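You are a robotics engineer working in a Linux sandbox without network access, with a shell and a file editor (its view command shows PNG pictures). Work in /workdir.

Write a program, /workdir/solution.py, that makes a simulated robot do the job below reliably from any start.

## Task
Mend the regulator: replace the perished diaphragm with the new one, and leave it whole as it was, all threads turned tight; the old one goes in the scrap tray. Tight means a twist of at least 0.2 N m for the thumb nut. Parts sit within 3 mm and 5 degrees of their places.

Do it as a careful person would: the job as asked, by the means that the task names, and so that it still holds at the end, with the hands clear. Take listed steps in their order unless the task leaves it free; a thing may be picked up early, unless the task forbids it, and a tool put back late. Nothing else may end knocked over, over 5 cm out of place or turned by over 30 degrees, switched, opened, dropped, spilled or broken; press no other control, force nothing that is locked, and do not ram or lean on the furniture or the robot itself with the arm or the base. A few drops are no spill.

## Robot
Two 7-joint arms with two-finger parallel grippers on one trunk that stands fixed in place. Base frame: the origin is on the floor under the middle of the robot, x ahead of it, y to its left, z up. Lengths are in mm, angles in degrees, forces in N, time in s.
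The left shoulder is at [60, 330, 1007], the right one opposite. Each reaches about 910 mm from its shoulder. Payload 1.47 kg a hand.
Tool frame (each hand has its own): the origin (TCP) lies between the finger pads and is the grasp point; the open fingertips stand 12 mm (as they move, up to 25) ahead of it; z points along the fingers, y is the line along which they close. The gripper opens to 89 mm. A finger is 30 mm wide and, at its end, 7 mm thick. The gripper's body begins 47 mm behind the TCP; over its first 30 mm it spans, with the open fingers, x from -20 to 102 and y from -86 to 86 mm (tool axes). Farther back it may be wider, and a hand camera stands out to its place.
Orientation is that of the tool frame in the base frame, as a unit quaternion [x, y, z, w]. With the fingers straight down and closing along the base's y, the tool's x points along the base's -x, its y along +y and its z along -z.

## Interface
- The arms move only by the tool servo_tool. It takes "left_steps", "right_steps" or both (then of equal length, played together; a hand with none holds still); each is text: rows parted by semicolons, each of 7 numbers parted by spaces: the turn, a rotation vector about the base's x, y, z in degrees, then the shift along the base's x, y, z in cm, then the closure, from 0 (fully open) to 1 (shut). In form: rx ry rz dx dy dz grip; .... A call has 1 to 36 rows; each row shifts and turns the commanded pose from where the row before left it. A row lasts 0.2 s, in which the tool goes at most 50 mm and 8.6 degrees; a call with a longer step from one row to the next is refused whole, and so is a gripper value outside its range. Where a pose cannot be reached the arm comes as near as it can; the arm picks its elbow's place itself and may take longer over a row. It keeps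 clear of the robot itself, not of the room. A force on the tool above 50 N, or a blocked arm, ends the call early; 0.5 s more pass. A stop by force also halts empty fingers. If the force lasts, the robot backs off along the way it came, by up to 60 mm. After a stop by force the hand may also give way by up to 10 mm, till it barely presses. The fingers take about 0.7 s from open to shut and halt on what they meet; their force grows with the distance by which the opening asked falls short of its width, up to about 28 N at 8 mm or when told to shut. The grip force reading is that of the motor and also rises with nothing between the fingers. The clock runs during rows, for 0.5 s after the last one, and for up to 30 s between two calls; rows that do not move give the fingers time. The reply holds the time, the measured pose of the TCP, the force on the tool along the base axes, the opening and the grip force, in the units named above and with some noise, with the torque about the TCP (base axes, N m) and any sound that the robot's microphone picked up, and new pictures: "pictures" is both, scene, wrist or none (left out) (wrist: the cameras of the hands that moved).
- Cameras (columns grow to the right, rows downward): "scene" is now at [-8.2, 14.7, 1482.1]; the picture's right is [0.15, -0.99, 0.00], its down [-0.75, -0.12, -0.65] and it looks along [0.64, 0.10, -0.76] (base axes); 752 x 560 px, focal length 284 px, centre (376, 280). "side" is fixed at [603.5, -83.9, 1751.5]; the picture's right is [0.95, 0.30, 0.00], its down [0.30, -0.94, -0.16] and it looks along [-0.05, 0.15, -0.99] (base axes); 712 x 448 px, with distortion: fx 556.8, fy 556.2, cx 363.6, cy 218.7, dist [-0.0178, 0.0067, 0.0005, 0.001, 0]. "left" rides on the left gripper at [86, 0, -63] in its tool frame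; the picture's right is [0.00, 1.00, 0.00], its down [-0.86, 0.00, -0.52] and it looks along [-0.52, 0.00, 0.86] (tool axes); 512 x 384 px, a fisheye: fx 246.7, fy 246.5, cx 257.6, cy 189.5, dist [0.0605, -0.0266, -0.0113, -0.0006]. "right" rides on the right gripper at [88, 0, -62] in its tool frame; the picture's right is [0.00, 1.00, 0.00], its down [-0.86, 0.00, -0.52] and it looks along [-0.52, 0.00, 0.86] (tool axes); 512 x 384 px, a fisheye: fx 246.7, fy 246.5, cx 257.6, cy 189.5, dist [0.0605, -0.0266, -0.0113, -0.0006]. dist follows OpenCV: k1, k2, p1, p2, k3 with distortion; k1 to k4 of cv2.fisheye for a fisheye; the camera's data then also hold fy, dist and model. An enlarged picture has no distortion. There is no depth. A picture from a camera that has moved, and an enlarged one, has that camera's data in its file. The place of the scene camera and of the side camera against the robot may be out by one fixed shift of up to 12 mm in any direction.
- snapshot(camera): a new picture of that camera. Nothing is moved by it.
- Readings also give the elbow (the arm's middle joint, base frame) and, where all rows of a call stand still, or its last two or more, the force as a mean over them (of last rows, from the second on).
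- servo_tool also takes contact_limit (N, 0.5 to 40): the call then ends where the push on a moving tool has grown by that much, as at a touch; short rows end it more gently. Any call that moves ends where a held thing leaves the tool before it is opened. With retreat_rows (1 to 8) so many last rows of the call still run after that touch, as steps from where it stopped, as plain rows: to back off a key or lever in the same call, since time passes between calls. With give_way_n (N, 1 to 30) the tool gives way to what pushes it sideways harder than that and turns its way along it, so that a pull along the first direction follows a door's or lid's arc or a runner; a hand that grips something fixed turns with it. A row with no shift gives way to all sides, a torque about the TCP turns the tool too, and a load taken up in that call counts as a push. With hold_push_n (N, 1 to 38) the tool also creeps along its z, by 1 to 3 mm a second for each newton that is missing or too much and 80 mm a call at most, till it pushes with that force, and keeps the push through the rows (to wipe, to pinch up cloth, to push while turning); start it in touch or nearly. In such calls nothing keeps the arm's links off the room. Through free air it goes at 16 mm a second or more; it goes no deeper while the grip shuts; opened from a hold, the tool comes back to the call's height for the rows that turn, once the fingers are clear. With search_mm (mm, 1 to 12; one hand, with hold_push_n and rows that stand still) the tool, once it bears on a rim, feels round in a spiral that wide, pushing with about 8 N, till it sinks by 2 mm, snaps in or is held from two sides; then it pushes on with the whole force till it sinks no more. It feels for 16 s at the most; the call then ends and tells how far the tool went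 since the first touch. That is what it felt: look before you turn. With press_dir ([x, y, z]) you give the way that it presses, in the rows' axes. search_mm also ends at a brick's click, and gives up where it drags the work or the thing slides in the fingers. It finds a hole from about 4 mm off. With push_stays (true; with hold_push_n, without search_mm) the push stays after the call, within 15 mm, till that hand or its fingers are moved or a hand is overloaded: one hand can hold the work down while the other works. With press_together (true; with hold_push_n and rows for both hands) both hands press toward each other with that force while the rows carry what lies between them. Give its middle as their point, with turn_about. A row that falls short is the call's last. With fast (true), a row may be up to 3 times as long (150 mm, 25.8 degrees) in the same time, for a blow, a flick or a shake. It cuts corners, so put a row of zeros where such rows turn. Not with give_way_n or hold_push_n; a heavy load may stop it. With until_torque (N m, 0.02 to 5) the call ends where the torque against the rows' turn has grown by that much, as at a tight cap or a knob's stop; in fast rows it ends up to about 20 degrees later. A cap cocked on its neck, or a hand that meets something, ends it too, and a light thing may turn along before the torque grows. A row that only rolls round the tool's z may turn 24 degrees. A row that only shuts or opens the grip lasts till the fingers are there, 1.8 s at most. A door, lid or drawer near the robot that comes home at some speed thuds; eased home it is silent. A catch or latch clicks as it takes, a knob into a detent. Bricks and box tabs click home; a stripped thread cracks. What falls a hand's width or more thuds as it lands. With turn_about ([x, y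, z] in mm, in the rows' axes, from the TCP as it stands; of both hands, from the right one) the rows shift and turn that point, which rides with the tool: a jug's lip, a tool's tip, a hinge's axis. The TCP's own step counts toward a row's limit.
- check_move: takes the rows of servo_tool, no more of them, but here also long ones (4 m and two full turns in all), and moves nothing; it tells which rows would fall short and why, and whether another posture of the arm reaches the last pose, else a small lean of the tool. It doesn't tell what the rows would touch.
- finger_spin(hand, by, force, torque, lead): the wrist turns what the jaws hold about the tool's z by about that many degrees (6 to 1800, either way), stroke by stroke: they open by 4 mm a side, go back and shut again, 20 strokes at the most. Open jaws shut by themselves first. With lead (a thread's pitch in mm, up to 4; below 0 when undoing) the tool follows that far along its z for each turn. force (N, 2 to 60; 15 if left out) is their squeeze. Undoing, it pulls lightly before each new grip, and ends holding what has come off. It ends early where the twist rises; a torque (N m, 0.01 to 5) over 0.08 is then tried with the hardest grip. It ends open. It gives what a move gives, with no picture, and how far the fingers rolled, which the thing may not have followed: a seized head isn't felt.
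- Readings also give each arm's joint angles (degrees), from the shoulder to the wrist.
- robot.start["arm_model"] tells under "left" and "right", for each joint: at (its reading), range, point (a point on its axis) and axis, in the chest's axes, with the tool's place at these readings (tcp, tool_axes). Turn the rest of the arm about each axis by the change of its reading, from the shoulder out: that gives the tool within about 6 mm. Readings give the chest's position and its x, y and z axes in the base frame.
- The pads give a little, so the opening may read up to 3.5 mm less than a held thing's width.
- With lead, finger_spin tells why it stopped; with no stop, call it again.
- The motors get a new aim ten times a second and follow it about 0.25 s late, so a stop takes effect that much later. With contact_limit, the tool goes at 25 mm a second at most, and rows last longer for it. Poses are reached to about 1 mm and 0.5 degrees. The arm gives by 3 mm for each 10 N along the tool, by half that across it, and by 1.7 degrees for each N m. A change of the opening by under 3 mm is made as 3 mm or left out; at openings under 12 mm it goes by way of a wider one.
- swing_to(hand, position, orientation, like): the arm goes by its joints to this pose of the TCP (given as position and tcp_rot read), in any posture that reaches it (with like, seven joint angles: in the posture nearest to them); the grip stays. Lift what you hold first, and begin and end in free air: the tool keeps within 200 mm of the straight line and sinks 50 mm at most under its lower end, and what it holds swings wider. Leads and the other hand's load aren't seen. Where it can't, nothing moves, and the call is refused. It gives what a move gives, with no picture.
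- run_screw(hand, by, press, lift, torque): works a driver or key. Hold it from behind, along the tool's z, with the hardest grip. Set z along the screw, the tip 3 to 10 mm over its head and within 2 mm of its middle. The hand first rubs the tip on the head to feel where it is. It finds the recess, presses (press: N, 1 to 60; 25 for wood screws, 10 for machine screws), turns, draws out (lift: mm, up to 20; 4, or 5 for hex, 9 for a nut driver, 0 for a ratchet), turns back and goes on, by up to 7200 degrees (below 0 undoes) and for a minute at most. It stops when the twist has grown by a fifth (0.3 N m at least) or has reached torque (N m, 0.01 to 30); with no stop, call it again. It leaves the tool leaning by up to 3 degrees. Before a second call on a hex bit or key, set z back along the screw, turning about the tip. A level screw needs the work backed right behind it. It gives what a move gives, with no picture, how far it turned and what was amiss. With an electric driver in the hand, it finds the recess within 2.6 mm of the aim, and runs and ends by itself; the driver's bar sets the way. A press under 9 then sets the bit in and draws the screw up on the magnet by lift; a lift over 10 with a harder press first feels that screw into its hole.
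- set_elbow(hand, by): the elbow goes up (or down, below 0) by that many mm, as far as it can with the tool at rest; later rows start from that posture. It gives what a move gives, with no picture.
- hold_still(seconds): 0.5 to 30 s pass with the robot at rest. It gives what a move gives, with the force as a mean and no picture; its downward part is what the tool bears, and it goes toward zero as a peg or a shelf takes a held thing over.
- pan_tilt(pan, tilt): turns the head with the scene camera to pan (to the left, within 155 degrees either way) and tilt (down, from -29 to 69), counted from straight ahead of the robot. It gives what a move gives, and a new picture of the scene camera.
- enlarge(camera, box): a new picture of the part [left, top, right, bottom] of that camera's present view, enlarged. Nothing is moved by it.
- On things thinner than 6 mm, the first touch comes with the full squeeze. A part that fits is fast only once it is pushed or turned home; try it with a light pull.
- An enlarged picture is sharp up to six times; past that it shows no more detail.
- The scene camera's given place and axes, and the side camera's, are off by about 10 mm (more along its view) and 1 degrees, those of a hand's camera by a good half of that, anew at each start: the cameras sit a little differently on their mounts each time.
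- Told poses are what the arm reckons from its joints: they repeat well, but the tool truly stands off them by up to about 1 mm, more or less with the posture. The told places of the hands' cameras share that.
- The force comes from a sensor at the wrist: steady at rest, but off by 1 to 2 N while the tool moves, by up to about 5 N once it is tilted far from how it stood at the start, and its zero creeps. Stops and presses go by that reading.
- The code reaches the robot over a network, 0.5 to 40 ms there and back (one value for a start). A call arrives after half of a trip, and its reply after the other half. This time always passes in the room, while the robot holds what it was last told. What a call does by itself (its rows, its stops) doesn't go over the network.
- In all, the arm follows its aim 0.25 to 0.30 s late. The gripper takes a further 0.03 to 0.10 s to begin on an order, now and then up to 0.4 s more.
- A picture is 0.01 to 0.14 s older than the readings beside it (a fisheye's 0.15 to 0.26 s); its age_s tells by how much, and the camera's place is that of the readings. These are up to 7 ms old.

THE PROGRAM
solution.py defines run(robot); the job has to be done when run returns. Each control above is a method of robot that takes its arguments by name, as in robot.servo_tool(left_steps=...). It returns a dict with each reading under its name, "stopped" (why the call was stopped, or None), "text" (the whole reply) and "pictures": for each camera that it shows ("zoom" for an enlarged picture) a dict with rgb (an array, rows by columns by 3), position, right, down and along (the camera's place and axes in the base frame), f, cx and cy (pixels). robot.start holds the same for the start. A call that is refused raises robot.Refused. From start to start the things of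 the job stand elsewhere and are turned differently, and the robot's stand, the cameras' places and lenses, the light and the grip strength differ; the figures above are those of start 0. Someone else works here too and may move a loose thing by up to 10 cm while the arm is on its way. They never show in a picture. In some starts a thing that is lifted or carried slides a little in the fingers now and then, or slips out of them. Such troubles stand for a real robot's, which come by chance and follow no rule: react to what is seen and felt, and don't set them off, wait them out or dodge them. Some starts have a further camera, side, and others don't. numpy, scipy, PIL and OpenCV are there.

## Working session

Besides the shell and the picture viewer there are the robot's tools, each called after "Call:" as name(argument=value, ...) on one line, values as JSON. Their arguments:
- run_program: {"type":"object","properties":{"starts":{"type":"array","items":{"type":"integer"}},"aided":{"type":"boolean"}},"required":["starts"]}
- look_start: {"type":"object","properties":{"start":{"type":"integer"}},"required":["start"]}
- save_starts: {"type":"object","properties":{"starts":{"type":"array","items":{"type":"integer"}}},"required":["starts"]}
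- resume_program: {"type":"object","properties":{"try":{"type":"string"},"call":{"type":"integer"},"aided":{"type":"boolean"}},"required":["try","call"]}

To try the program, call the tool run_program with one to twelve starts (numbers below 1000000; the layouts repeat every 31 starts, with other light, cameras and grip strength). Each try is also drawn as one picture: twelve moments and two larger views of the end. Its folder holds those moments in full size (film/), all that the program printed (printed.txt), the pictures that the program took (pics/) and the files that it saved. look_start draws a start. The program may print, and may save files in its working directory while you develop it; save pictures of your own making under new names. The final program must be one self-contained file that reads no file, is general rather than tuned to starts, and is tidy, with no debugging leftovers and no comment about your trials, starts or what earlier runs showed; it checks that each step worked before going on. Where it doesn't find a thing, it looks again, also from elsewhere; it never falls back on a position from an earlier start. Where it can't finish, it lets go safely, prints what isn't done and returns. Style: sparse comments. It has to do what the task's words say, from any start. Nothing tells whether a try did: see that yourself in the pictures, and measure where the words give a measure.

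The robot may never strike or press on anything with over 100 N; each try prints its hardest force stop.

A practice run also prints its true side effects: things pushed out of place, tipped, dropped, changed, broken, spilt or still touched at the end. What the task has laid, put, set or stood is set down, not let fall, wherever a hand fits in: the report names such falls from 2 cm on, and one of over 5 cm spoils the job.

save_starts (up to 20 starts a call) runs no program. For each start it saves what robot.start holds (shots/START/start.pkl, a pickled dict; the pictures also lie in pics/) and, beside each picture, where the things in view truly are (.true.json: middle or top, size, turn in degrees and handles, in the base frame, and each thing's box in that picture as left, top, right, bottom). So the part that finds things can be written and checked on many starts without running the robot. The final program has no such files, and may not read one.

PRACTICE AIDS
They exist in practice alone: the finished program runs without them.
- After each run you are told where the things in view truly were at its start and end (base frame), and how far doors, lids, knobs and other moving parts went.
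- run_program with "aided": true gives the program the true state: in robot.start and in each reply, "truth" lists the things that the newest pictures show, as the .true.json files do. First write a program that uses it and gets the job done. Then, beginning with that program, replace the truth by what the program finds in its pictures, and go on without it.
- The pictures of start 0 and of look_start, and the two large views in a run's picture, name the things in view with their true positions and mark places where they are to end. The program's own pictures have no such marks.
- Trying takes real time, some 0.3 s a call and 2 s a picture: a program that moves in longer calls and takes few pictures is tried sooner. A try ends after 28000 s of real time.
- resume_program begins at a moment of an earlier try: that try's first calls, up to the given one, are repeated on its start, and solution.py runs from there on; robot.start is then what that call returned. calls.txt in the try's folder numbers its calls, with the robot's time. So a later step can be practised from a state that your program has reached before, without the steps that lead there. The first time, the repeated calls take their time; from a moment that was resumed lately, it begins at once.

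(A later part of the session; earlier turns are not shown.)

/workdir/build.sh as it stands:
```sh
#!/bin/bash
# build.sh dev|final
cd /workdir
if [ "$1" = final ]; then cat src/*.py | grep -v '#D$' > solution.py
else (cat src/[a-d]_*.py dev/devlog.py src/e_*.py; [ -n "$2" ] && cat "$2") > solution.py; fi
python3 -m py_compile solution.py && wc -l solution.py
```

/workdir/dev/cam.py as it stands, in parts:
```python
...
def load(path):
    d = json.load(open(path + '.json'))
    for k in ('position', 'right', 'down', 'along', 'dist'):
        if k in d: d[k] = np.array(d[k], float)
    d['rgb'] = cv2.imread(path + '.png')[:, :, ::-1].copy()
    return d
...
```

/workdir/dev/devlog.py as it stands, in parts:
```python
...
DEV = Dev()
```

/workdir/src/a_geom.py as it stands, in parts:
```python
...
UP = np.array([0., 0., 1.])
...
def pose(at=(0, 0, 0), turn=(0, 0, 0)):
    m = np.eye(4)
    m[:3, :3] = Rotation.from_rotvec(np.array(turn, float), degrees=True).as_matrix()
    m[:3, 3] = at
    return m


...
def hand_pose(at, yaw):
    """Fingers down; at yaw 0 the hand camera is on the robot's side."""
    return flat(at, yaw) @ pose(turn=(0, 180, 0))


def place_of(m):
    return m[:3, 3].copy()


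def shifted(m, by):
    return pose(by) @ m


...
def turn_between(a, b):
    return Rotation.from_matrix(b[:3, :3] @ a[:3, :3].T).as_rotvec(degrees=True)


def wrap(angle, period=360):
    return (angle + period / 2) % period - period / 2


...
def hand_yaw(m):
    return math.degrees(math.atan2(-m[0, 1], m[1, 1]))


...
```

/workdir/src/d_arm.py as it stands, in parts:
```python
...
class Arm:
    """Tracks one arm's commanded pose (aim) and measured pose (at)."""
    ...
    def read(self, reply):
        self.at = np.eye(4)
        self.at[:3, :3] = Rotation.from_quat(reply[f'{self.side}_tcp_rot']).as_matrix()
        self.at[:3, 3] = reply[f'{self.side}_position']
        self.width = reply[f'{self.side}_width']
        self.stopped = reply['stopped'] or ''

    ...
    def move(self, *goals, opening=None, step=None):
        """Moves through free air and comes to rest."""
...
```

Call:
run_program(starts=[1,2,6,10,14,15], aided=true)

```text
start 1: the program ran to its end; ended at 739 s after 310 calls; force stops 0; side effects: none; picture: runs/016_start1/film.png
truly, at the start (base frame, mm): new diaphragm middle [617.0, -86.0, 751.0], turned -117.0 degrees; regulator cover middle [705.0, 80.0, 814.0], turned -90.0 degrees; thumb nut middle [705.0, 124.0, 816.0], turned -90.0 degrees; thumb nut middle [705.0, 36.0, 816.0], turned -90.0 degrees; scrap top [705.0, 350.0, 744.0], turned -90.0 degrees; scrap tray middle [705.0, 350.0, 754.0], turned -90.0 degrees
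truly, at the end (base frame, mm): new diaphragm middle [705.0, 81.0, 806.0], turned -116.0 degrees; regulator cover middle [706.0, 80.0, 814.0], turned -90.0 degrees; thumb nut middle [705.0, 124.0, 816.0], turned -76.0 degrees; thumb nut middle [705.0, 36.0, 816.0], turned -78.0 degrees; perished diaphragm middle [704.0, 351.0, 755.0], turned -90.0 degrees; scrap top [705.0, 350.0, 744.0], turned -90.0 degrees; scrap tray middle [705.0, 350.0, 754.0], turned -90.0 degrees

start 2: the program ran to its end; ended at 436 s after 199 calls; force stops 0; side effects: none; picture: runs/016_start2/film.png
truly, at the start (base frame, mm): new diaphragm middle [744.0, -109.0, 751.0], turned -40.0 degrees; regulator cover middle [655.0, -120.0, 814.0], turned -90.0 degrees; thumb nut middle [655.0, -76.0, 816.0], turned -90.0 degrees; thumb nut middle [655.0, -164.0, 816.0], turned -90.0 degrees; scrap top [655.0, 150.0, 744.0], turned -90.0 degrees; scrap tray middle [655.0, 150.0, 754.0], turned -90.0 degrees
truly, at the end (base frame, mm): new diaphragm middle [744.0, -109.0, 751.0], turned -40.0 degrees; regulator cover middle [546.0, -165.0, 754.0], turned -90.0 degrees; thumb nut middle [550.0, -74.0, 748.0], turned -24.0 degrees; thumb nut middle [645.0, -285.0, 748.0], turned -13.0 degrees; perished diaphragm middle [656.0, 149.0, 755.0], turned -90.0 degrees; scrap top [655.0, 150.0, 744.0], turned -90.0 degrees; scrap tray middle [655.0, 150.0, 754.0], turned -90.0 degrees
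While fitting the new diaphragm: the new diaphragm is out of reach.
While fitting the new diaphragm: the new diaphragm is out of reach.
While fitting the new diaphragm: the new diaphragm is out of reach.
While fitting the new diaphragm: the new diaphragm is out of reach.
While fitting the new diaphragm: the new diaphragm is out of reach.
While fitting the new diaphragm: the new diaphragm is out of reach.
While fitting the new diaphragm: the new diaphragm is out of reach.
Not done: fitting the new diaphragm, fitting the cover, fitting the first nut, fitting the second nut, checking that the second nut is tight, checking that the first nut is tight.

start 6: the program ran to its end; ended at 378 s after 273 calls; force stops 0; side effects: none; picture: runs/016_start6/film.png
truly, at the start (base frame, mm): new diaphragm middle [532.0, 21.0, 751.0], turned -68.0 degrees; regulator cover middle [655.0, 30.0, 814.0], turned -90.0 degrees; thumb nut middle [655.0, 74.0, 816.0], turned -90.0 degrees; thumb nut middle [655.0, -14.0, 816.0], turned -90.0 degrees; scrap top [655.0, 300.0, 744.0], turned -90.0 degrees
truly, at the end (base frame, mm): new diaphragm middle [532.0, 21.0, 751.0], turned -68.0 degrees; regulator cover middle [655.0, 30.0, 814.0], turned -90.0 degrees; thumb nut middle [552.0, 119.0, 752.0], turned 21.0 degrees; thumb nut middle [655.0, -14.0, 816.0], turned -90.0 degrees; scrap top [655.0, 300.0, 744.0], turned -90.0 degrees
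NOTE t=58 the left forearm leant on something, up to 109 N | stopped in row 6 (left hand): the arm was blocked
While finding the tray and the new diaphragm: the left arm was stopped in row 6 (left hand): the arm was blocked; the commanded pose is now the measured one.
NOTE t=201 heard: thud | stopped in row 8 (left hand): the held thing left the tool; the commanded pose is now 
While taking off the first nut: the thumb nut slipped out of the fingers.
While taking off the first nut: the thumb nut was not found.
While taking off the first nut: the right arm fell short of its goal.
While taking off the first nut: the right arm fell short of its goal.
While taking off the first nut: the right arm fell short of its goal.
While taking off the first nut: the right arm fell short of its goal.
While taking off the first nut: the right arm fell short of its goal.
Not done: taking off the first nut, taking off the second nut, taking off the cover, scrapping the old diaphragm, fitting the new diaphragm, fitting the cover, fitting the first nut, fitting the second nut, checking that the second nut is tight, checking that the first nut is tight.
While clearing the hands: the right arm fell short of its goal.
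While clearing the hands: the right arm fell short of its goal.
While clearing the hands: the right arm fell short of its goal.
While clearing the hands: the right arm fell short of its goal.
While clearing the hands: the right arm fell short of its goal.
While clearing the hands: the right arm fell short of its goal.

start 10: the program ran to its end; ended at 416 s after 188 calls; force stops 0; side effects: none; picture: runs/016_start10/film.png
truly, at the start (base frame, mm): new diaphragm middle [748.0, -90.0, 751.0], turned 157.0 degrees; regulator cover middle [655.0, -20.0, 814.0], turned -90.0 degrees; thumb nut middle [655.0, 24.0, 816.0], turned -90.0 degrees; thumb nut middle [655.0, -64.0, 816.0], turned -90.0 degrees; scrap top [655.0, 250.0, 744.0], turned -90.0 degrees
truly, at the end (base frame, mm): new diaphragm middle [748.0, -90.0, 751.0], turned 157.0 degrees; regulator cover middle [551.0, -70.0, 754.0], turned -91.0 degrees; thumb nut middle [550.0, 24.0, 748.0], turned -115.0 degrees; thumb nut middle [655.0, -185.0, 748.0], turned -22.0 degrees; perished diaphragm middle [655.0, 250.0, 755.0], turned -90.0 degrees; scrap top [655.0, 250.0, 744.0], turned -90.0 degrees
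While fitting the new diaphragm: the new diaphragm is out of reach.
While fitting the new diaphragm: the new diaphragm is out of reach.
While fitting the new diaphragm: the new diaphragm is out of reach.
While fitting the new diaphragm: the new diaphragm is out of reach.
While fitting the new diaphragm: the new diaphragm is out of reach.
While fitting the new diaphragm: the new diaphragm is out of reach.
While fitting the new diaphragm: the new diaphragm is out of reach.
Not done: fitting the new diaphragm, fitting the cover, fitting the first nut, fitting the second nut, checking that the second nut is tight, checking that the first nut is tight.

start 14: the program ran to its end; ended at 731 s after 300 calls; force stops 0; side effects: none; picture: runs/016_start14/film.png
truly, at the start (base frame, mm): new diaphragm middle [727.0, -198.0, 751.0], turned -78.0 degrees; regulator cover middle [655.0, -20.0, 814.0], turned -90.0 degrees; thumb nut middle [655.0, 24.0, 816.0], turned -90.0 degrees; thumb nut middle [655.0, -64.0, 816.0], turned -90.0 degrees; scrap top [655.0, 250.0, 744.0], turned -90.0 degrees
truly, at the end (base frame, mm): new diaphragm middle [655.0, -20.0, 806.0], turned -168.0 degrees; regulator cover middle [656.0, -20.0, 814.0], turned -90.0 degrees; thumb nut middle [655.0, 24.0, 816.0], turned -76.0 degrees; thumb nut middle [655.0, -64.0, 816.0], turned -77.0 degrees; perished diaphragm middle [654.0, 249.0, 755.0], turned -90.0 degrees; scrap top [655.0, 250.0, 744.0], turned -90.0 degrees

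start 15: the program ran to its end; ended at 508 s after 228 calls; force stops 0; side effects: wr old is still touched; picture: runs/016_start15/film.png
truly, at the start (base frame, mm): new diaphragm middle [601.0, -419.0, 751.0], turned -113.0 degrees; regulator cover middle [655.0, -70.0, 814.0], turned -90.0 degrees; thumb nut middle [655.0, -26.0, 816.0], turned -90.0 degrees; thumb nut middle [655.0, -114.0, 816.0], turned -90.0 degrees; scrap top [655.0, 200.0, 744.0], turned -90.0 degrees; scrap tray middle [655.0, 200.0, 754.0], turned -90.0 degrees
truly, at the end (base frame, mm): new diaphragm middle [601.0, -419.0, 751.0], turned -113.0 degrees; regulator cover middle [545.0, -130.0, 754.0], turned -90.0 degrees; thumb nut middle [549.0, -35.0, 748.0], turned -21.0 degrees; thumb nut middle [655.0, -235.0, 748.0], turned -19.0 degrees; perished diaphragm middle [554.0, 69.0, 853.0], turned -84.0 degrees; scrap top [655.0, 200.0, 744.0], turned -90.0 degrees; scrap tray middle [655.0, 200.0, 754.0], turned -90.0 degrees; regulator leaflet middle [887.0, 190.0, 873.0], turned -88.0 degrees
While scrapping the old diaphragm: the right arm fell short of its goal.
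While scrapping the old diaphragm: the right arm fell short of its goal.
While scrapping the old diaphragm: the right arm fell short of its goal.
While scrapping the old diaphragm: the right arm fell short of its goal.
While scrapping the old diaphragm: the right arm fell short of its goal.
While scrapping the old diaphragm: the right arm fell short of its goal.
While scrapping the old diaphragm: the right arm fell short of its goal.
Not done: scrapping the old diaphragm, fitting the new diaphragm, fitting the cover, fitting the first nut, fitting the second nut, checking that the second nut is tight, checking that the first nut is tight.
While letting go: the right arm fell short of its goal.
While letting go: the right arm fell short of its goal.
While letting go: the right arm fell short of its goal.
While letting go: the right arm fell short of its goal.
While letting go: the right arm fell short of its goal.
While letting go: the right arm fell short of its goal.
While letting go: the right arm fell short of its goal.
While clearing the hands: the right arm fell short of its goal.
While clearing the hands: the right arm fell short of its goal.
While clearing the hands: the right arm fell short of its goal.
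While clearing the hands: the right arm fell short of its goal.
While clearing the hands: the right arm fell short of its goal.
While clearing the hands: the right arm fell short of its goal.
While clearing the hands: the right arm fell short of its goal.
```

```bash
cd /workdir; grep -v 'stroke\|force on the tool changed' runs/016_start6/log.txt | cut -c1-250 | head -90
```

```text
    0 #0 == finding the regulator
    4 #4   regulator left [654.5  20.6 808.8] y89.7 t0.0 0.73
    7 #6   regulator left [649.4  24.7 806.9] y90.2 t0.0 0.65
   10 #8   regulator left [647.4  28.5 807.3] y90.1 t0.0 0.57
   14 #10   regulator left [659.5  22.2 807.2] y89.7 t0.0 0.71
   17 #12   regulator left [655.   22.4 807.1] y89.9 t0.0 0.67
   24 #15 calibrated left [655.7  29.3 800.1] y90.1 t0.0 0.59 5 [-1.  -0.6  9.8]
   32 #18   regulator right [658.1  30.5 807.1] y90.2 t0.0 0.74
   34 #20   regulator right [657.3  31.5 806.3] y90.0 t0.0 0.73
   37 #22   regulator right [656.1  32.2 806.4] y89.9 t0.0 0.68
   42 #24   regulator right [657.3  29.  806.5] y90.2 t0.0 0.76
   44 #26   regulator right [657.6  30.  806.4] y90.1 t0.0 0.75
   44 #26 calibrated right [655.6  30.2 800.1] y90.5 t0.0 0.73 5 [-1.3 -3.6  5.4]
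   44 #26 == finding the tray and the new diaphragm
   53 #31   see scrap tray [679.8 315.  740.5] y71.5 t0.0 0.05 1.0 | err [24.8 15.   0.5] true yaw -90.0 tilt 0
   54 #34   see scrap tray [655.6 299.5 739.8] y178.1 t0.0 0.32 1.0 | err [ 0.6 -0.5 -0.2] true yaw -90.0 tilt 0
   57 #36   see scrap tray [435.4 357.1 739.2] y104.6 t0.0 0.04 1.0 | err [-219.6   57.1   -0.8] true yaw -90.0 tilt 0
   58 #37     reply: the left forearm leant on something, up to 109 N | stopped in row 6 (left hand): the arm was blocked; the commanded pose is now the measured one
   58 #37 TROUBLE the left arm was stopped in row 6 (left hand): the arm was blocked; the commanded pose is now the measured one
   60 #38     reply: the left forearm leant on something, up to 8 N
   63 #39     reply: the left forearm leant on something, up to 11 N
   67 #43   see scrap tray [680.8 299.2 740.1] y179.9 t0.0 0.34 1.0 | err [25.8 -0.8  0.1] true yaw -90.0 tilt 0
   68 #46   see scrap tray [655.8 300.2 738.7] y180.0 t0.0 0.8 1.0 | err [ 0.8  0.2 -1.3] true yaw -90.0 tilt 0
   76 #51   see new diaphragm [547.4  24.2 739.7] y96.9 t0.0 0.14 0.37 | err [15.4  3.2 -0.3] true yaw -68.0 tilt 0
   77 #54   see new diaphragm [532.5  21.2 739.5] y45.8 t0.0 0.92 1.0 | err [ 0.5  0.2 -0.5] true yaw -68.0 tilt 0
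   77 #54 == taking off the first nut
   84 #58   see thumb nut [655.7  72.4 807.9] y90.1 t0.0 1.0 1.0 | err [ 0.7 -1.6 -0.1] true yaw -90.0 tilt 0
   87 #61   in hand thumb nut [ 0.52 -0.73 28.03] tilt [ 0.4 -0.1] yaw -0.0 w38.1 [1.0] | err [ 0.9 -1.9  0.2] true yaw -90.0 tilt 0
   87 #61 home thumb nut [655.9  72.1 808.2] y90.1 t0.0
  197 #89 free after 25 [655.1  73.4 851.6] y135.4 t0.3 w24.8 f[-0.3, -0.2, -0.7] tq[0.03, -0.04, 0.01]
  201 #91     reply: heard: thud | stopped in row 8 (left hand): the held thing left the tool; the commanded pose is now the measured one
  201 #91 TROUBLE the thumb nut slipped out of the fingers
  205 #95   see thumb nut [551.5 102.1 808.7] y90.2 t0.0 0.36 0.28 | err [ -0.5 -16.9  64.7] true yaw 21.0 tilt 90
  206 #98   see thumb nut [550.5 120.8 738.9] y-149.3 t0.0 0.44 0.73 | err [-1.5  1.8 -5.1] true yaw 21.0 tilt 90
  208 #100   see thumb nut [659.  107.4 740.5] y-170.7 t0.0 0.35 1.0 | err [107.  -11.6  -3.5] true yaw 21.0 tilt 90
  209 #102   see thumb nut [657.2  82.7 740.2] y76.6 t0.0 0.13 0.0 | err [105.2 -36.3  -3.8] true yaw 21.0 tilt 90
  217 #107   see thumb nut [575.5 129.3 740.2] y-164.5 t0.0 0.05 0.0 | err [23.5 10.3 -3.8] true yaw 21.0 tilt 90
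  219 #110   see thumb nut [550.7 121.  739.4] y-159.5 t0.0 0.41 0.73 | err [-1.3  2.  -4.6] true yaw 21.0 tilt 90
  220 #112   see thumb nut [657.9 110.4 739.7] y-166.9 t0.0 0.38 1.0 | err [105.9  -8.6  -4.3] true yaw 21.0 tilt 90
  222 #114   see thumb nut [659.1  81.7 740.1] y77.2 t0.0 0.12 0.0 | err [107.1 -37.3  -3.9] true yaw 21.0 tilt 90
  228 #117   see thumb nut [760.7 -27.4 740.1] y-171.7 t0.0 0.0 0.0 | err [105.7 -13.4 -67.9] true yaw -90.0 tilt 0
  230 #120   see thumb nut [656.1 -48.3 739.9] y179.8 t0.0 0.13 0.0 | err [  1.1 -34.3 -68.1] true yaw -90.0 tilt 0
  231 #122   see thumb nut [645.6 -37.2 740. ] y86.5 t0.0 0.14 0.0 | err [ -9.4 -23.2 -68. ] true yaw -90.0 tilt 0
  232 #124   see thumb nut [657.3 -31.9 740.9] y89.2 t0.0 0.15 0.82 | err [  2.3 -17.9 -67.1] true yaw -90.0 tilt 0
  239 #127   see thumb nut [702.7 113.8 740.1] y-175.5 t0.0 0.12 0.0 | err [150.7  -5.2  -3.9] true yaw 21.0 tilt 90
  241 #130   see thumb nut [550.6 121.1 739.1] y172.4 t0.0 0.47 0.72 | err [-1.4  2.1 -4.9] true yaw 21.0 tilt 90
  242 #132   see thumb nut [655.  109.5 740.4] y92.8 t0.0 0.42 0.99 | err [103.   -9.5  -3.6] true yaw 21.0 tilt 90
  244 #134   see thumb nut [693.9  82.6 740. ] y68.7 t0.0 0.13 0.0 | err [ 38.9  96.6 -68. ] true yaw -90.0 tilt 0
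  246 #137   see thumb nut [550.1 121.6 739.3] y158.4 t0.0 0.45 0.68 | err [-1.9  2.6 -4.7] true yaw 21.0 tilt 90
  248 #139   see thumb nut [654.3 110.1 740.1] y173.7 t0.0 0.44 1.0 | err [102.3  -8.9  -3.9] true yaw 21.0 tilt 90
  254 #143   see thumb nut [550.4 120.9 739. ] y-179.7 t0.0 0.38 0.73 | err [-1.6  1.9 -5. ] true yaw 21.0 tilt 90
  256 #146   see thumb nut [550.6 120.8 739.1] y-154.2 t0.0 0.42 0.75 | err [-1.4  1.8 -4.9] true yaw 21.0 tilt 90
  258 #148   see thumb nut [659.7 104.5 739.4] y-173.3 t0.0 0.29 1.0 | err [107.7 -14.5  -4.6] true yaw 21.0 tilt 90
  259 #150   see thumb nut [653.3  67.8 740.1] y79.4 t0.0 0.05 0.0 | err [ -1.7  81.8 -67.9] true yaw -90.0 tilt 0
  260 #152   see thumb nut [661.   86.5 740.5] y160.0 t0.0 0.21 0.0 | err [109.  -32.5  -3.5] true yaw 21.0 tilt 90
  262 #155   see thumb nut [551.7 121.6 740.5] y165.2 t0.0 0.36 0.72 | err [-0.3  2.6 -3.5] true yaw 21.0 tilt 90
  264 #157   see thumb nut [654.8 106.8 740.4] y-178.5 t0.0 0.47 1.0 | err [102.8 -12.2  -3.6] true yaw 21.0 tilt 90
  265 #159   see thumb nut [659.7  50.2 740.1] y111.2 t0.0 0.1 0.0 | err [  4.7  64.2 -67.9] true yaw -90.0 tilt 0
  267 #162   see thumb nut [550.8 120.5 739. ] y143.0 t0.0 0.44 0.72 | err [-1.2  1.5 -5. ] true yaw 21.0 tilt 90
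  269 #164   see thumb nut [655.1 116.3 740.1] y-179.6 t0.0 0.29 0.64 | err [103.1  -2.7  -3.9] true yaw 21.0 tilt 90
  270 #166   see thumb nut [676.5  79.8 740. ] y50.3 t0.0 0.09 0.0 | err [ 21.5  93.8 -68. ] true yaw -90.0 tilt 0
  272 #169   see thumb nut [550.2 121.  739. ] y156.6 t0.0 0.44 0.77 | err [-1.8  2.  -5. ] true yaw 21.0 tilt 90
  274 #171   see thumb nut [655.7 108.7 739.9] y176.2 t0.0 0.37 1.0 | err [103.7 -10.3  -4.1] true yaw 21.0 tilt 90
  283 #176   see thumb nut [556.1 113.6 740.3] y-173.1 t0.0 0.36 0.43 | err [ 4.1 -5.4 -3.7] true yaw 21.0 tilt 90
  285 #179   see thumb nut [552.2 122.2 739.9] y-157.1 t0.0 0.47 0.67 | err [ 0.2  3.2 -4.1] true yaw 21.0 tilt 90
  287 #181   see thumb nut [660.1 104.2 738.7] y173.3 t0.0 0.51 1.0 | err [108.1 -14.8  -5.3] true yaw 21.0 tilt 90
  288 #183   see thumb nut [659.9  65.8 740.2] y96.3 t0.0 0.17 0.0 | err [  4.9  79.8 -67.8] true yaw -90.0 tilt 0
  289 #185   see thumb nut [669.9  82.2 740.1] y64.1 t0.0 0.28 0.28 | err [ 14.9  96.2 -67.9] true yaw -90.0 tilt 0
  296 #188   see thumb nut [709.3  39.5 740. ] y136.7 t0.0 0.09 0.0 | err [ 54.3  53.5 -68. ] true yaw -90.0 tilt 0
  298 #191   see thumb nut [550.7 120.6 739.1] y132.3 t0.0 0.44 0.74 | err [-1.3  1.6 -4.9] true yaw 21.0 tilt 90
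  299 #193   see thumb nut [655.6 126.8 740.4] y177.1 t0.0 0.14 0.11 | err [103.6   7.8  -3.6] true yaw 21.0 tilt 90
  301 #195   see thumb nut [635.9 -15.4 740.1] y78.0 t0.0 0.12 0.0 | err [-19.1  -1.4 -67.9] true yaw -90.0 tilt 0
  303 #197   see thumb nut [717.3  52.9 740.1] y144.7 t0.0 0.08 0.0 | err [ 62.3  66.9 -67.9] true yaw -90.0 tilt 0
  305 #200   see thumb nut [551.3 120.8 740.8] y103.7 t0.0 0.29 0.73 | err [-0.7  1.8 -3.2] true yaw 21.0 tilt 90
  307 #202   see thumb nut [655.2 127.5 739.7] y177.9 t0.0 0.15 0.11 | err [103.2   8.5  -4.3] true yaw 21.0 tilt 90
  308 #204   see thumb nut [653.7 111.2 739.9] y88.0 t0.0 0.38 1.0 | err [101.7  -7.8  -4.1] true yaw 21.0 tilt 90
  310 #207   see thumb nut [550.4 121.  739.1] y175.6 t0.0 0.33 0.72 | err [-1.6  2.  -4.9] true yaw 21.0 tilt 90
  312 #209   see thumb nut [654.3 112.3 739.2] y90.1 t0.0 0.32 1.0 | err [102.3  -6.7  -4.8] true yaw 21.0 tilt 90
  327 #217   see thumb nut [550.9 121.1 740.5] y-176.8 t0.0 0.23 0.7 | err [-1.1  2.1 -3.5] true yaw 21.0 tilt 90
  328 #220   see thumb nut [550.5 120.8 739. ] y-157.0 t0.0 0.46 0.72 | err [-1.5  1.8 -5. ] true yaw 21.0 tilt 90
  330 #222   see thumb nut [658.4 104.4 739.8] y-176.9 t0.0 0.32 1.0 | err [106.4 -14.6  -4.2] true yaw 21.0 tilt 90
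  331 #224   see thumb nut [651.9  65.9 740.1] y77.5 t0.0 0.05 0.0 | err [ -3.1  79.9 -67.9] true yaw -90.0 tilt 0
  332 #226   see thumb nut [654.  106.3 740.6] y-179.7 t0.0 0.42 1.0 | err [102.  -12.7  -3.4] true yaw 21.0 tilt 90
  334 #229   see thumb nut [550.3 121.7 739.3] y175.4 t0.0 0.41 0.68 | err [-1.7  2.7 -4.7] true yaw 21.0 tilt 90
  336 #231   see thumb nut [654.3 104.8 740. ] y88.4 t0.0 0.42 1.0 | err [102.3 -14.2  -4. ] true yaw 21.0 tilt 90
  342 #234 TROUBLE the thumb nut was not found
  347 #237   see thumb nut [543.6 102.3 809.2] y90.2 t0.0 0.05 0.0 | err [ -8.4 -16.7  65.2] true yaw 21.0 tilt 90
  348 #239     reply: right hand out of reach, approached as far as the arm can: row 1 (row 1: joint 1 at its end (1 is at the shoulder); short by 12.0 mm and 0.0 degrees)
  348 #239 TROUBLE the right arm fell short of its goal
  350 #242   see thumb nut [542.6 102.5 809.2] y90.2 t0.0 0.05 0.0 | err [ -9.4 -16.5  65.2] true yaw 21.0 tilt 90
```

```bash
cd /workdir && grep -v 'stroke\|force on the tool changed' runs/016_start15/log.txt | cut -c1-250 | sed -n '12,75p'
```

```text
   44 #26   regulator left [653.3 -65.1 795. ] y89.7 t0.0 0.75
   44 #26 calibrated left [655.3 -69.9 799.4] y89.6 t0.0 0.7 5 [-3.7 -1.8 -6.1]
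   44 #26 == finding the tray and the new diaphragm
   53 #31   see scrap tray [665.4 199.9 739.6] y178.4 t0.0 0.25 1.0 | err [10.4 -0.1 -0.4] true yaw -90.0 tilt 0
   55 #34   see scrap tray [655.7 200.2 739.1] y-0.4 t0.0 0.78 1.0 | err [ 0.7  0.2 -0.9] true yaw -90.0 tilt 0
   62 #39   see new diaphragm [ 614.9 -414.6  739.9] y59.2 t0.0 0.15 0.36 | err [13.9  4.4 -0.1] true yaw -113.0 tilt 0
   64 #42   see new diaphragm [ 600.2 -418.3  739.8] y72.6 t0.0 0.91 1.0 | err [-0.8  0.7 -0.2] true yaw -113.0 tilt 0
   64 #42 == taking off the first nut
   71 #46   see thumb nut [654.4 -25.7 807.6] y90.1 t0.0 0.9 1.0 | err [-0.6  0.3 -0.4] true yaw -90.0 tilt 0
   74 #49   in hand thumb nut [-0.34  0.35 27.54] tilt [-0.2  0.1] yaw 0.1 w37.6 [1.0] | err [-0.4 -0.1 -0.4] true yaw -90.0 tilt 0
   74 #49 home thumb nut [654.5 -26.  807.6] y90.1 t0.0
  182 #77 free after 25 [653.9 -26.  850.9] y-44.7 t0.2 w24.8 f[-0.1, 0.0, -0.8] tq[-0.01, -0.02, -0.02]
  191 #81 set down thumb nut [549.1 -34.5 769.5] y-59.7 t0.3 w24.8 f[0.1, 0.3, 0.3] tq[-0.07, 0.02, 0.0] True 2.1
  194 #83 == taking off the second nut
  201 #88   see thumb nut [ 654.4 -114.2  807.3] y90.1 t0.0 0.99 1.0 | err [-0.6 -0.2 -0.7] true yaw -90.0 tilt 0
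  205 #91   in hand thumb nut [-0.3   0.06 27.89] tilt [-0.4 -0.2] yaw 0.0 w38.0 [1.0] | err [-0.6  0.1 -0.3] true yaw -90.0 tilt 0
  205 #91 home thumb nut [ 654.4 -113.8  807.7] y90.1 t0.0
  312 #119 free after 25 [ 654.9 -114.3  849.9] y-45.0 t0.1 w25.2 f[-0.3, 0.0, -0.3] tq[-0.01, -0.04, -0.01]
  321 #123 set down thumb nut [ 654.4 -234.7  768.6] y-59.7 t0.1 w25.2 f[0.1, -0.3, 0.1] tq[0.04, -0.04, 0.0] True 1.2
  323 #125 == taking off the cover
  331 #130   see cover [654.2 -70.2 799.7] y90.1 t0.0 0.77 1.0 | err [-0.8 -0.2 -0.3] true yaw -90.0 tilt 0
  334 #133   in hand cover [ 0.81  0.26 35.91] tilt [ 0.1 -0.1] yaw 0.1 w45.6 [0.68] | err [-0.4  0.  -1. ] true yaw -90.0 tilt 0
  334 #133 home cover [654.6 -70.  799. ] y90.1 t0.0
  345 #138 set down cover [ 544.8 -130.3  775.2] y-90.1 t0.2 w34.5 f[-0.4, -0.2, 0.1] tq[0.05, -0.12, -0.01] True -0.1
  348 #140 == scrapping the old diaphragm
  357 #145   see old diaphragm [654.1 -69.9 794.8] y90.1 t0.0 0.92 0.96 | err [-0.9  0.1 -0.2] true yaw -90.0 tilt 0
  360 #148   in hand old diaphragm [ 0.6   0.21 32.73] tilt [-0.2 -0.2] yaw -0.0 w23.7 [0.86] | err [-0.5  0.5  0.3] true yaw -90.0 tilt 0
  360 #148 home old diaphragm [654.5 -69.5 795.3] y90.1 t0.0
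  365 #151     reply: right hand out of reach, approached as far as the arm can: row 8 (row 8: joint 1 at its end (1 is at the shoulder); short by 21.0 mm and 0.0 degrees)
  365 #151 TROUBLE the right arm fell short of its goal
  373 #155     reply: right hand out of reach, approached as far as the arm can: row 11 (row 11: joint 1 at its end (1 is at the shoulder); short by 12.0 mm and 5.0 degrees)
  373 #155 TROUBLE the right arm fell short of its goal
  380 #159     reply: right hand out of reach, approached as far as the arm can: row 12 (row 12: joint 1 at its end (1 is at the shoulder); short by 13.0 mm and 6.0 degrees)
  380 #159 TROUBLE the right arm fell short of its goal
  388 #163     reply: right hand out of reach, approached as far as the arm can: row 12 (row 12: joint 1 at its end (1 is at the shoulder); short by 15.0 mm and 7.0 degrees)
  388 #163 TROUBLE the right arm fell short of its goal
  395 #167     reply: right hand out of reach, approached as far as the arm can: row 12 (row 12: joint 1 at its end (1 is at the shoulder); short by 14.0 mm and 6.0 degrees)
  395 #167 TROUBLE the right arm fell short of its goal
  403 #171     reply: right hand out of reach, approached as far as the arm can: row 12 (row 12: joint 1 at its end (1 is at the shoulder); short by 15.0 mm and 7.0 degrees)
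  403 #171 TROUBLE the right arm fell short of its goal
  410 #175     reply: right hand out of reach, approached as far as the arm can: row 12 (row 12: joint 1 at its end (1 is at the shoulder); short by 15.0 mm and 7.0 degrees)
  410 #175 TROUBLE the right arm fell short of its goal
  418 #179     reply: right hand out of reach, approached as far as the arm can: row 11 (row 11: joint 1 at its end (1 is at the shoulder); short by 5.0 mm and 2.0 degrees)
  418 #179 TROUBLE the right arm fell short of its goal
  425 #183     reply: right hand out of reach, approached as far as the arm can: row 12 (row 12: joint 1 at its end (1 is at the shoulder); short by 13.0 mm and 7.0 degrees)
  425 #183 TROUBLE the right arm fell short of its goal
  432 #187     reply: right hand out of reach, approached as far as the arm can: row 11 (row 11: joint 1 at its end (1 is at the shoulder); short by 6.0 mm and 3.0 degrees)
  432 #187 TROUBLE the right arm fell short of its goal
  440 #191     reply: right hand out of reach, approached as far as the arm can: row 12 (row 12: joint 1 at its end (1 is at the shoulder); short by 13.0 mm and 6.0 degrees)
  440 #191 TROUBLE the right arm fell short of its goal
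  447 #195     reply: right hand out of reach, approached as far as the arm can: row 12 (row 12: joint 1 at its end (1 is at the shoulder); short by 13.0 mm and 6.0 degrees)
  447 #195 TROUBLE the right arm fell short of its goal
  455 #199     reply: right hand out of reach, approached as far as the arm can: row 12 (row 12: joint 1 at its end (1 is at the shoulder); short by 14.0 mm and 6.0 degrees)
  455 #199 TROUBLE the right arm fell short of its goal
  462 #203     reply: right hand out of reach, approached as far as the arm can: row 11 (row 11: joint 1 at its end (1 is at the shoulder); short by 4.0 mm and 2.0 degrees)
  462 #203 TROUBLE the right arm fell short of its goal
  463 #204     reply: right hand out of reach, approached as far as the arm can: row 1 (row 1: joint 1 at its end (1 is at the shoulder); short by 8.0 mm and 0.0 degrees)
  463 #204 TROUBLE the right arm fell short of its goal
  471 #208     reply: right hand out of reach, approached as far as the arm can: row 12 (row 12: joint 1 at its end (1 is at the shoulder); short by 14.0 mm and 7.0 degrees)
  471 #208 TROUBLE the right arm fell short of its goal
  478 #212     reply: right hand out of reach, approached as far as the arm can: row 11 (row 11: joint 1 at its end (1 is at the shoulder); short by 5.0 mm and 2.0 degrees)
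  478 #212 TROUBLE the right arm fell short of its goal
  486 #216     reply: right hand out of reach, approached as far as the arm can: row 12 (row 12: joint 1 at its end (1 is at the shoulder); short by 12.0 mm and 6.0 degrees)
  486 #216 TROUBLE the right arm fell short of its goal
```

View /workdir/runs/016_start6/film.png

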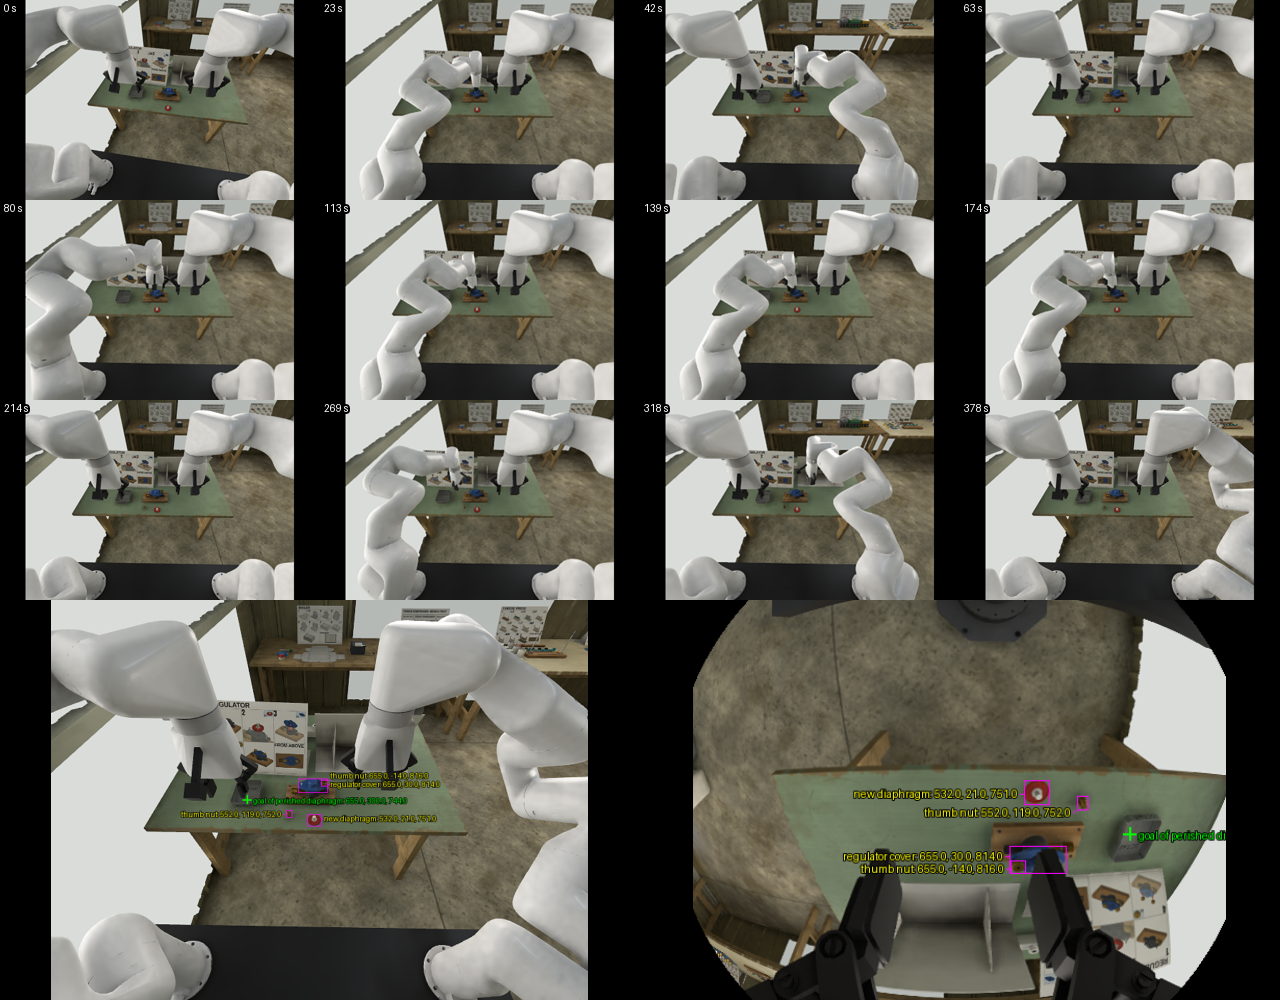

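```bash
cd /workdir && python3 - <<'EOF'
import pickle,numpy as np,json
s=pickle.load(open('shots/0/start.pkl','rb'))
print([k for k in s])
for side in ('left','right'):
    m=s['arm_model'][side]
    print(side, json.dumps(m) if not isinstance(m,str) else m)
p=pickle.load(open('runs/016_start6/pics.pkl','rb'))
for n in (31,32,34,36): print(n,p[n]['tool'][:3,3])
st=pickle.load(open('runs/016_start6/state_037.pkl','rb'))
print(st['arms'][0]['at'].round(2))
EOF
grep -l check_move dev/*.py; grep -h -i -m3 'check\|short' runs/00[3-7]*/printed.txt | cut -c1-400 | head -20
```

```text
['stopped', 'text', 'time', 'left_position', 'left_tcp_rot', 'left_force', 'left_wrist_torque', 'left_width', 'left_finger_force', 'left_joint angles', 'left_elbow', 'right_position', 'right_tcp_rot', 'right_force', 'right_wrist_torque', 'right_width', 'right_finger_force', 'right_joint angles', 'right_elbow', 'chest position', 'chest axes', 'head pan, tilt', 'pictures', 'arm_model']
left {"at": [61.04, -29.71, -22.92, 118.63, -11.06, 88.97, -139.09], "range": [[-175.0, 175.0], [-116.0, 118.0], [-175.0, 175.0], [-3.0, 181.0], [-175.0, 175.0], [-95.0, 178.0], [-175.0, 175.0]], "point": [[60.0, 330.0, 0.0], [60.0, 330.0, 0.0], [-10.3, 457.1, 254.5], [27.9, 430.2, 278.4], [296.9, 215.8, 349.2], [296.9, 215.8, 349.2], [354.3, 165.7, 252.4]], "axis": [[0.0, 0.0, -1.0], [0.8749, 0.4842, 0.0], [0.24, -0.4336, -0.8685], [0.6421, 0.7419, -0.193], [-0.7541, 0.6566, 0.0154], [0.6567, 0.7542, -0.0013], [-0.0011, 0.0026, 1.0]], "slides": [false, false, false, false, false, false, false], "tcp": [354.5, 165.3, 102.6], "tool_axes": [[-1.0, 0.0023, -0.0011], [0.0023, 1.0, -0.0026], [0.0011, -0.0026, -1.0]]}
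right {"at": [67.08, -35.63, -26.83, 119.47, -15.25, 93.04, -136.15], "range": [[-175.0, 175.0], [-116.0, 118.0], [-175.0, 175.0], [-3.0, 181.0], [-175.0, 175.0], [-95.0, 178.0], [-175.0, 175.0]], "point": [[60.0, -330.0, 0.0], [60.0, -330.0, 0.0], [-6.5, -487.2, 238.2], [30.2, -461.4, 265.4], [287.9, -241.6, 358.2], [287.9, -241.6, 358.2], [342.6, -188.9, 261.1]], "axis": [[0.0, 0.0, 1.0], [-0.9211, 0.3894, 0.0], [-0.2268, -0.5365, 0.8128], [-0.679, 0.6854, 0.2629], [0.7195, 0.6925, 0.0527], [-0.6935, 0.7204, 0.0003], [-0.0004, 0.0001, -1.0]], "slides": [false, false, false, false, false, false, false], "tcp": [342.6, -188.9, 111.3], "tool_axes": [[-1.0, -0.0011, 0.0004], [-0.0011, 1.0, 0.0001], [-0.0004, 0.0001, -1.0]]}
31 [685.5 359.2 910.6]
32 [685.5 359.2 910.6]
34 [668.6 347.2 909.3]
36 [453.9 408.7 910.2]
[[-2.600e-01 -9.600e-01 -0.000e+00  4.501e+02]
 [-9.600e-01  2.600e-01 -0.000e+00  5.570e+02]
 [ 0.000e+00  0.000e+00 -1.000e+00  9.098e+02]
 [ 0.000e+00  0.000e+00  0.000e+00  1.000e+00]]
```

```bash
cd /workdir && cat > dev/e12.py <<'EOF'

def run(robot):
    robot = DEV.wrap(robot)
    L, R = Arm(robot, 'left'), Arm(robot, 'right')
    def say(a, tag):
        r = DEV.r
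        print(a.side[0], tag, 't%.0f' % r['time'], place_of(a.at).round(), 'y%.0f' % hand_yaw(a.at), np.round(r[a.side + '_joint angles']).astype(int), np.round(r[a.side + '_elbow']).astype(int))
    def swing(a, goal, like):
        r = robot.swing_to(hand=a.side, position=place_of(goal).tolist(), orientation=Rotation.from_matrix(goal[:3, :3]).as_quat().tolist(), like=like)
        a.read(r); a.aim = goal
        return r
    def check(a, goals):
        rows, s = [], a.aim
        for g in goals:
            rows.append([*turn_between(s, g), *(place_of(g) - place_of(s)) / 10, 0.5]); s = g
        return robot.check_move(**{a.side + '_steps': '; '.join(' '.join('%.4f' % v for v in r) for r in rows)})
    for a in (R, L):
        s = a.sign; q0 = robot.start[a.side + '_joint angles']
        H = lambda x, y, z, yaw: hand_pose((x, y * s, z), yaw * s)
        r = swing(a, H(600, 150, 920, 75), [20, 25, 0, 100, 0, 75, -80]); say(a, 'swing'); 
        if a is R: print(r['text'][-300:])
        for g in (H(655, 50, 870, 90), H(655, 50, 870, 135), H(655, 50, 870, 45), H(540, 0, 870, 90), H(540, 100, 870, 60), H(550, 100, 930, 30), H(655, 150, 870, 15), H(600, 100, 870, 180), H(600, 150, 920, 75)):
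            try: a.move(g)
            except Trouble as t: print(t)
            say(a, 'move')
        if a is R:
            import time
            r = check(a, [H(748, 90, 850, 20), H(748, 90, 774, 20), H(900, 90, 774, 20)]); print({k: v for k, v in r.items() if k not in ('pictures',)})
            r = check(a, [H(600, 90, 850, 20)]); print({k: v for k, v in r.items() if k not in ('pictures',)})
            for yaw in (0, 45, 90, 135, 180, 225, 270):
                out = []
                for lean in (-35, 30, 45, 60, 75):
                    g = H(560, 100, 770, yaw) @ pose(turn=(0, lean, 0))
                    half = H(560, 100, 870, (yaw + 75) / 2)
                    r = check(a, [half, shifted(g, UP * 80), g]); out.append(r['text'][:70])
                print(yaw, out)
        swing(a, a.rest, q0); say(a, 'rest')
EOF
./build.sh dev dev/e12.py
```

```text
1216 solution.py
```

Call:
run_program(starts=[2], aided=true)

```text
start 2: the program ran to its end; ended at 57 s after 59 calls; force stops 0; side effects: none; picture: runs/017_start2/film.png
truly, at the start (base frame, mm): new diaphragm middle [744.0, -109.0, 751.0], turned -40.0 degrees; regulator cover middle [655.0, -120.0, 814.0], turned -90.0 degrees; thumb nut middle [655.0, -76.0, 816.0], turned -90.0 degrees; thumb nut middle [655.0, -164.0, 816.0], turned -90.0 degrees; scrap top [655.0, 150.0, 744.0], turned -90.0 degrees; scrap tray middle [655.0, 150.0, 754.0], turned -90.0 degrees
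truly, at the end (base frame, mm): new diaphragm middle [744.0, -109.0, 751.0], turned -40.0 degrees; regulator cover middle [655.0, -120.0, 814.0], turned -90.0 degrees; thumb nut middle [655.0, -76.0, 816.0], turned -90.0 degrees; thumb nut middle [655.0, -164.0, 816.0], turned -90.0 degrees; scrap top [655.0, 150.0, 744.0], turned -90.0 degrees; scrap tray middle [655.0, 150.0, 754.0], turned -90.0 degrees
.0, 150.0, 754.0], 'size': [110.0, 130.0, 28.0], 'yaw': -90.0, 'tilt': 0, 'foot_top_z': [740.0, 768.0]}, {'name': 'milk bar leaflet', 'centre': [896.0, -335.0, 873.0], 'size': [420.0, 193.0, 265.0], 'yaw': 90.0, 'tilt': 0, 'foot_top_z': [740.0, 1005.0]}, {'name': 'regulator leaflet', 'centre': [867.0, 176.0, 873.0], 'size': [420.0, 193.0, 265.0], 'yaw': -91.0, 'tilt': 0, 'foot_top_z': [740.0, 1005.0]}]}
0 ['every row is in reach', 'every row is in reach', 'right hand would fall short: row 2, 3 (row 2: the arm is stretched; sh', 'right hand would fall short: row 2, 3 (row 2: the arm is stretched; sh', 'right hand would fall short: row 2, 3 (row 2: the arm is stretched; sh']
45 ['every row is in reach', 'every row is in reach', 'every row is in reach', 'every row is in reach', 'every row is in reach']
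90 ['every row is in reach', 'every row is in reach', 'every row is in reach', 'every row is in reach', 'every row is in reach']
135 ['every row is in reach', 'every row is in reach', 'every row is in reach', 'every row is in reach', 'every row is in reach']
180 ['every row is in reach', 'every row is in reach', 'every row is in reach', 'every row is in reach', 'every row is in reach']
225 ['every row is in reach', 'every row is in reach', 'every row is in reach', 'every row is in reach', 'every row is in reach']
270 ['every row is in reach', 'every row is in reach', 'every row is in reach', 'every row is in reach', 'right hand would fall short: row 2 (row 2: the arm would meet the othe']
r rest t29 [ 448. -212. 1080.] y0 [  99  -39  -59  111  -32   92 -134] [ 131 -483 1252]
l swing t31 [600. 150. 920.] y75 [ 13  22   7  97  -3  62 -85] [ 211  290 1261]
l move t33 [655.  50. 870.] y90 [ 22  43   6  71  -4  66 -63] [ 279  238 1186]
l move t35 [656.  50. 870.] y135 [ 27  43  -2  71   2  66 -20] [ 274  225 1185]
l move t38 [655.  50. 870.] y45 [  16   44   15   72  -11   66 -104] [ 286  253 1185]
l move t40 [540.   0. 870.] y90 [ 28  27   8  98  -5  56 -52] [ 215  240 1245]
l move t42 [540. 100. 870.] y60 [ 15  18  11 111  -4  52 -92] [ 193  284 1269]
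l move t44 [550. 101. 930.] y30 [  11   16   16  104   -5   61 -122] [ 183  292 1275]
l move t46 [655. 151. 870.] y15 [   6   35   14   85  -10   61 -143] [ 269  295 1216]
l move t51 [600. 100. 870.] y-180 [ 34  28 -13  96   7  56  19] [ 219  238 1241]
l move t54 [601. 150. 920.] y75 [ 18  21   1  97   0  62 -86] [ 208  282 1261]
l rest t56 [ 435.  156. 1048.] y0 [  38  -13  -12  117   -3   76 -153] [  53  349 1304]
```

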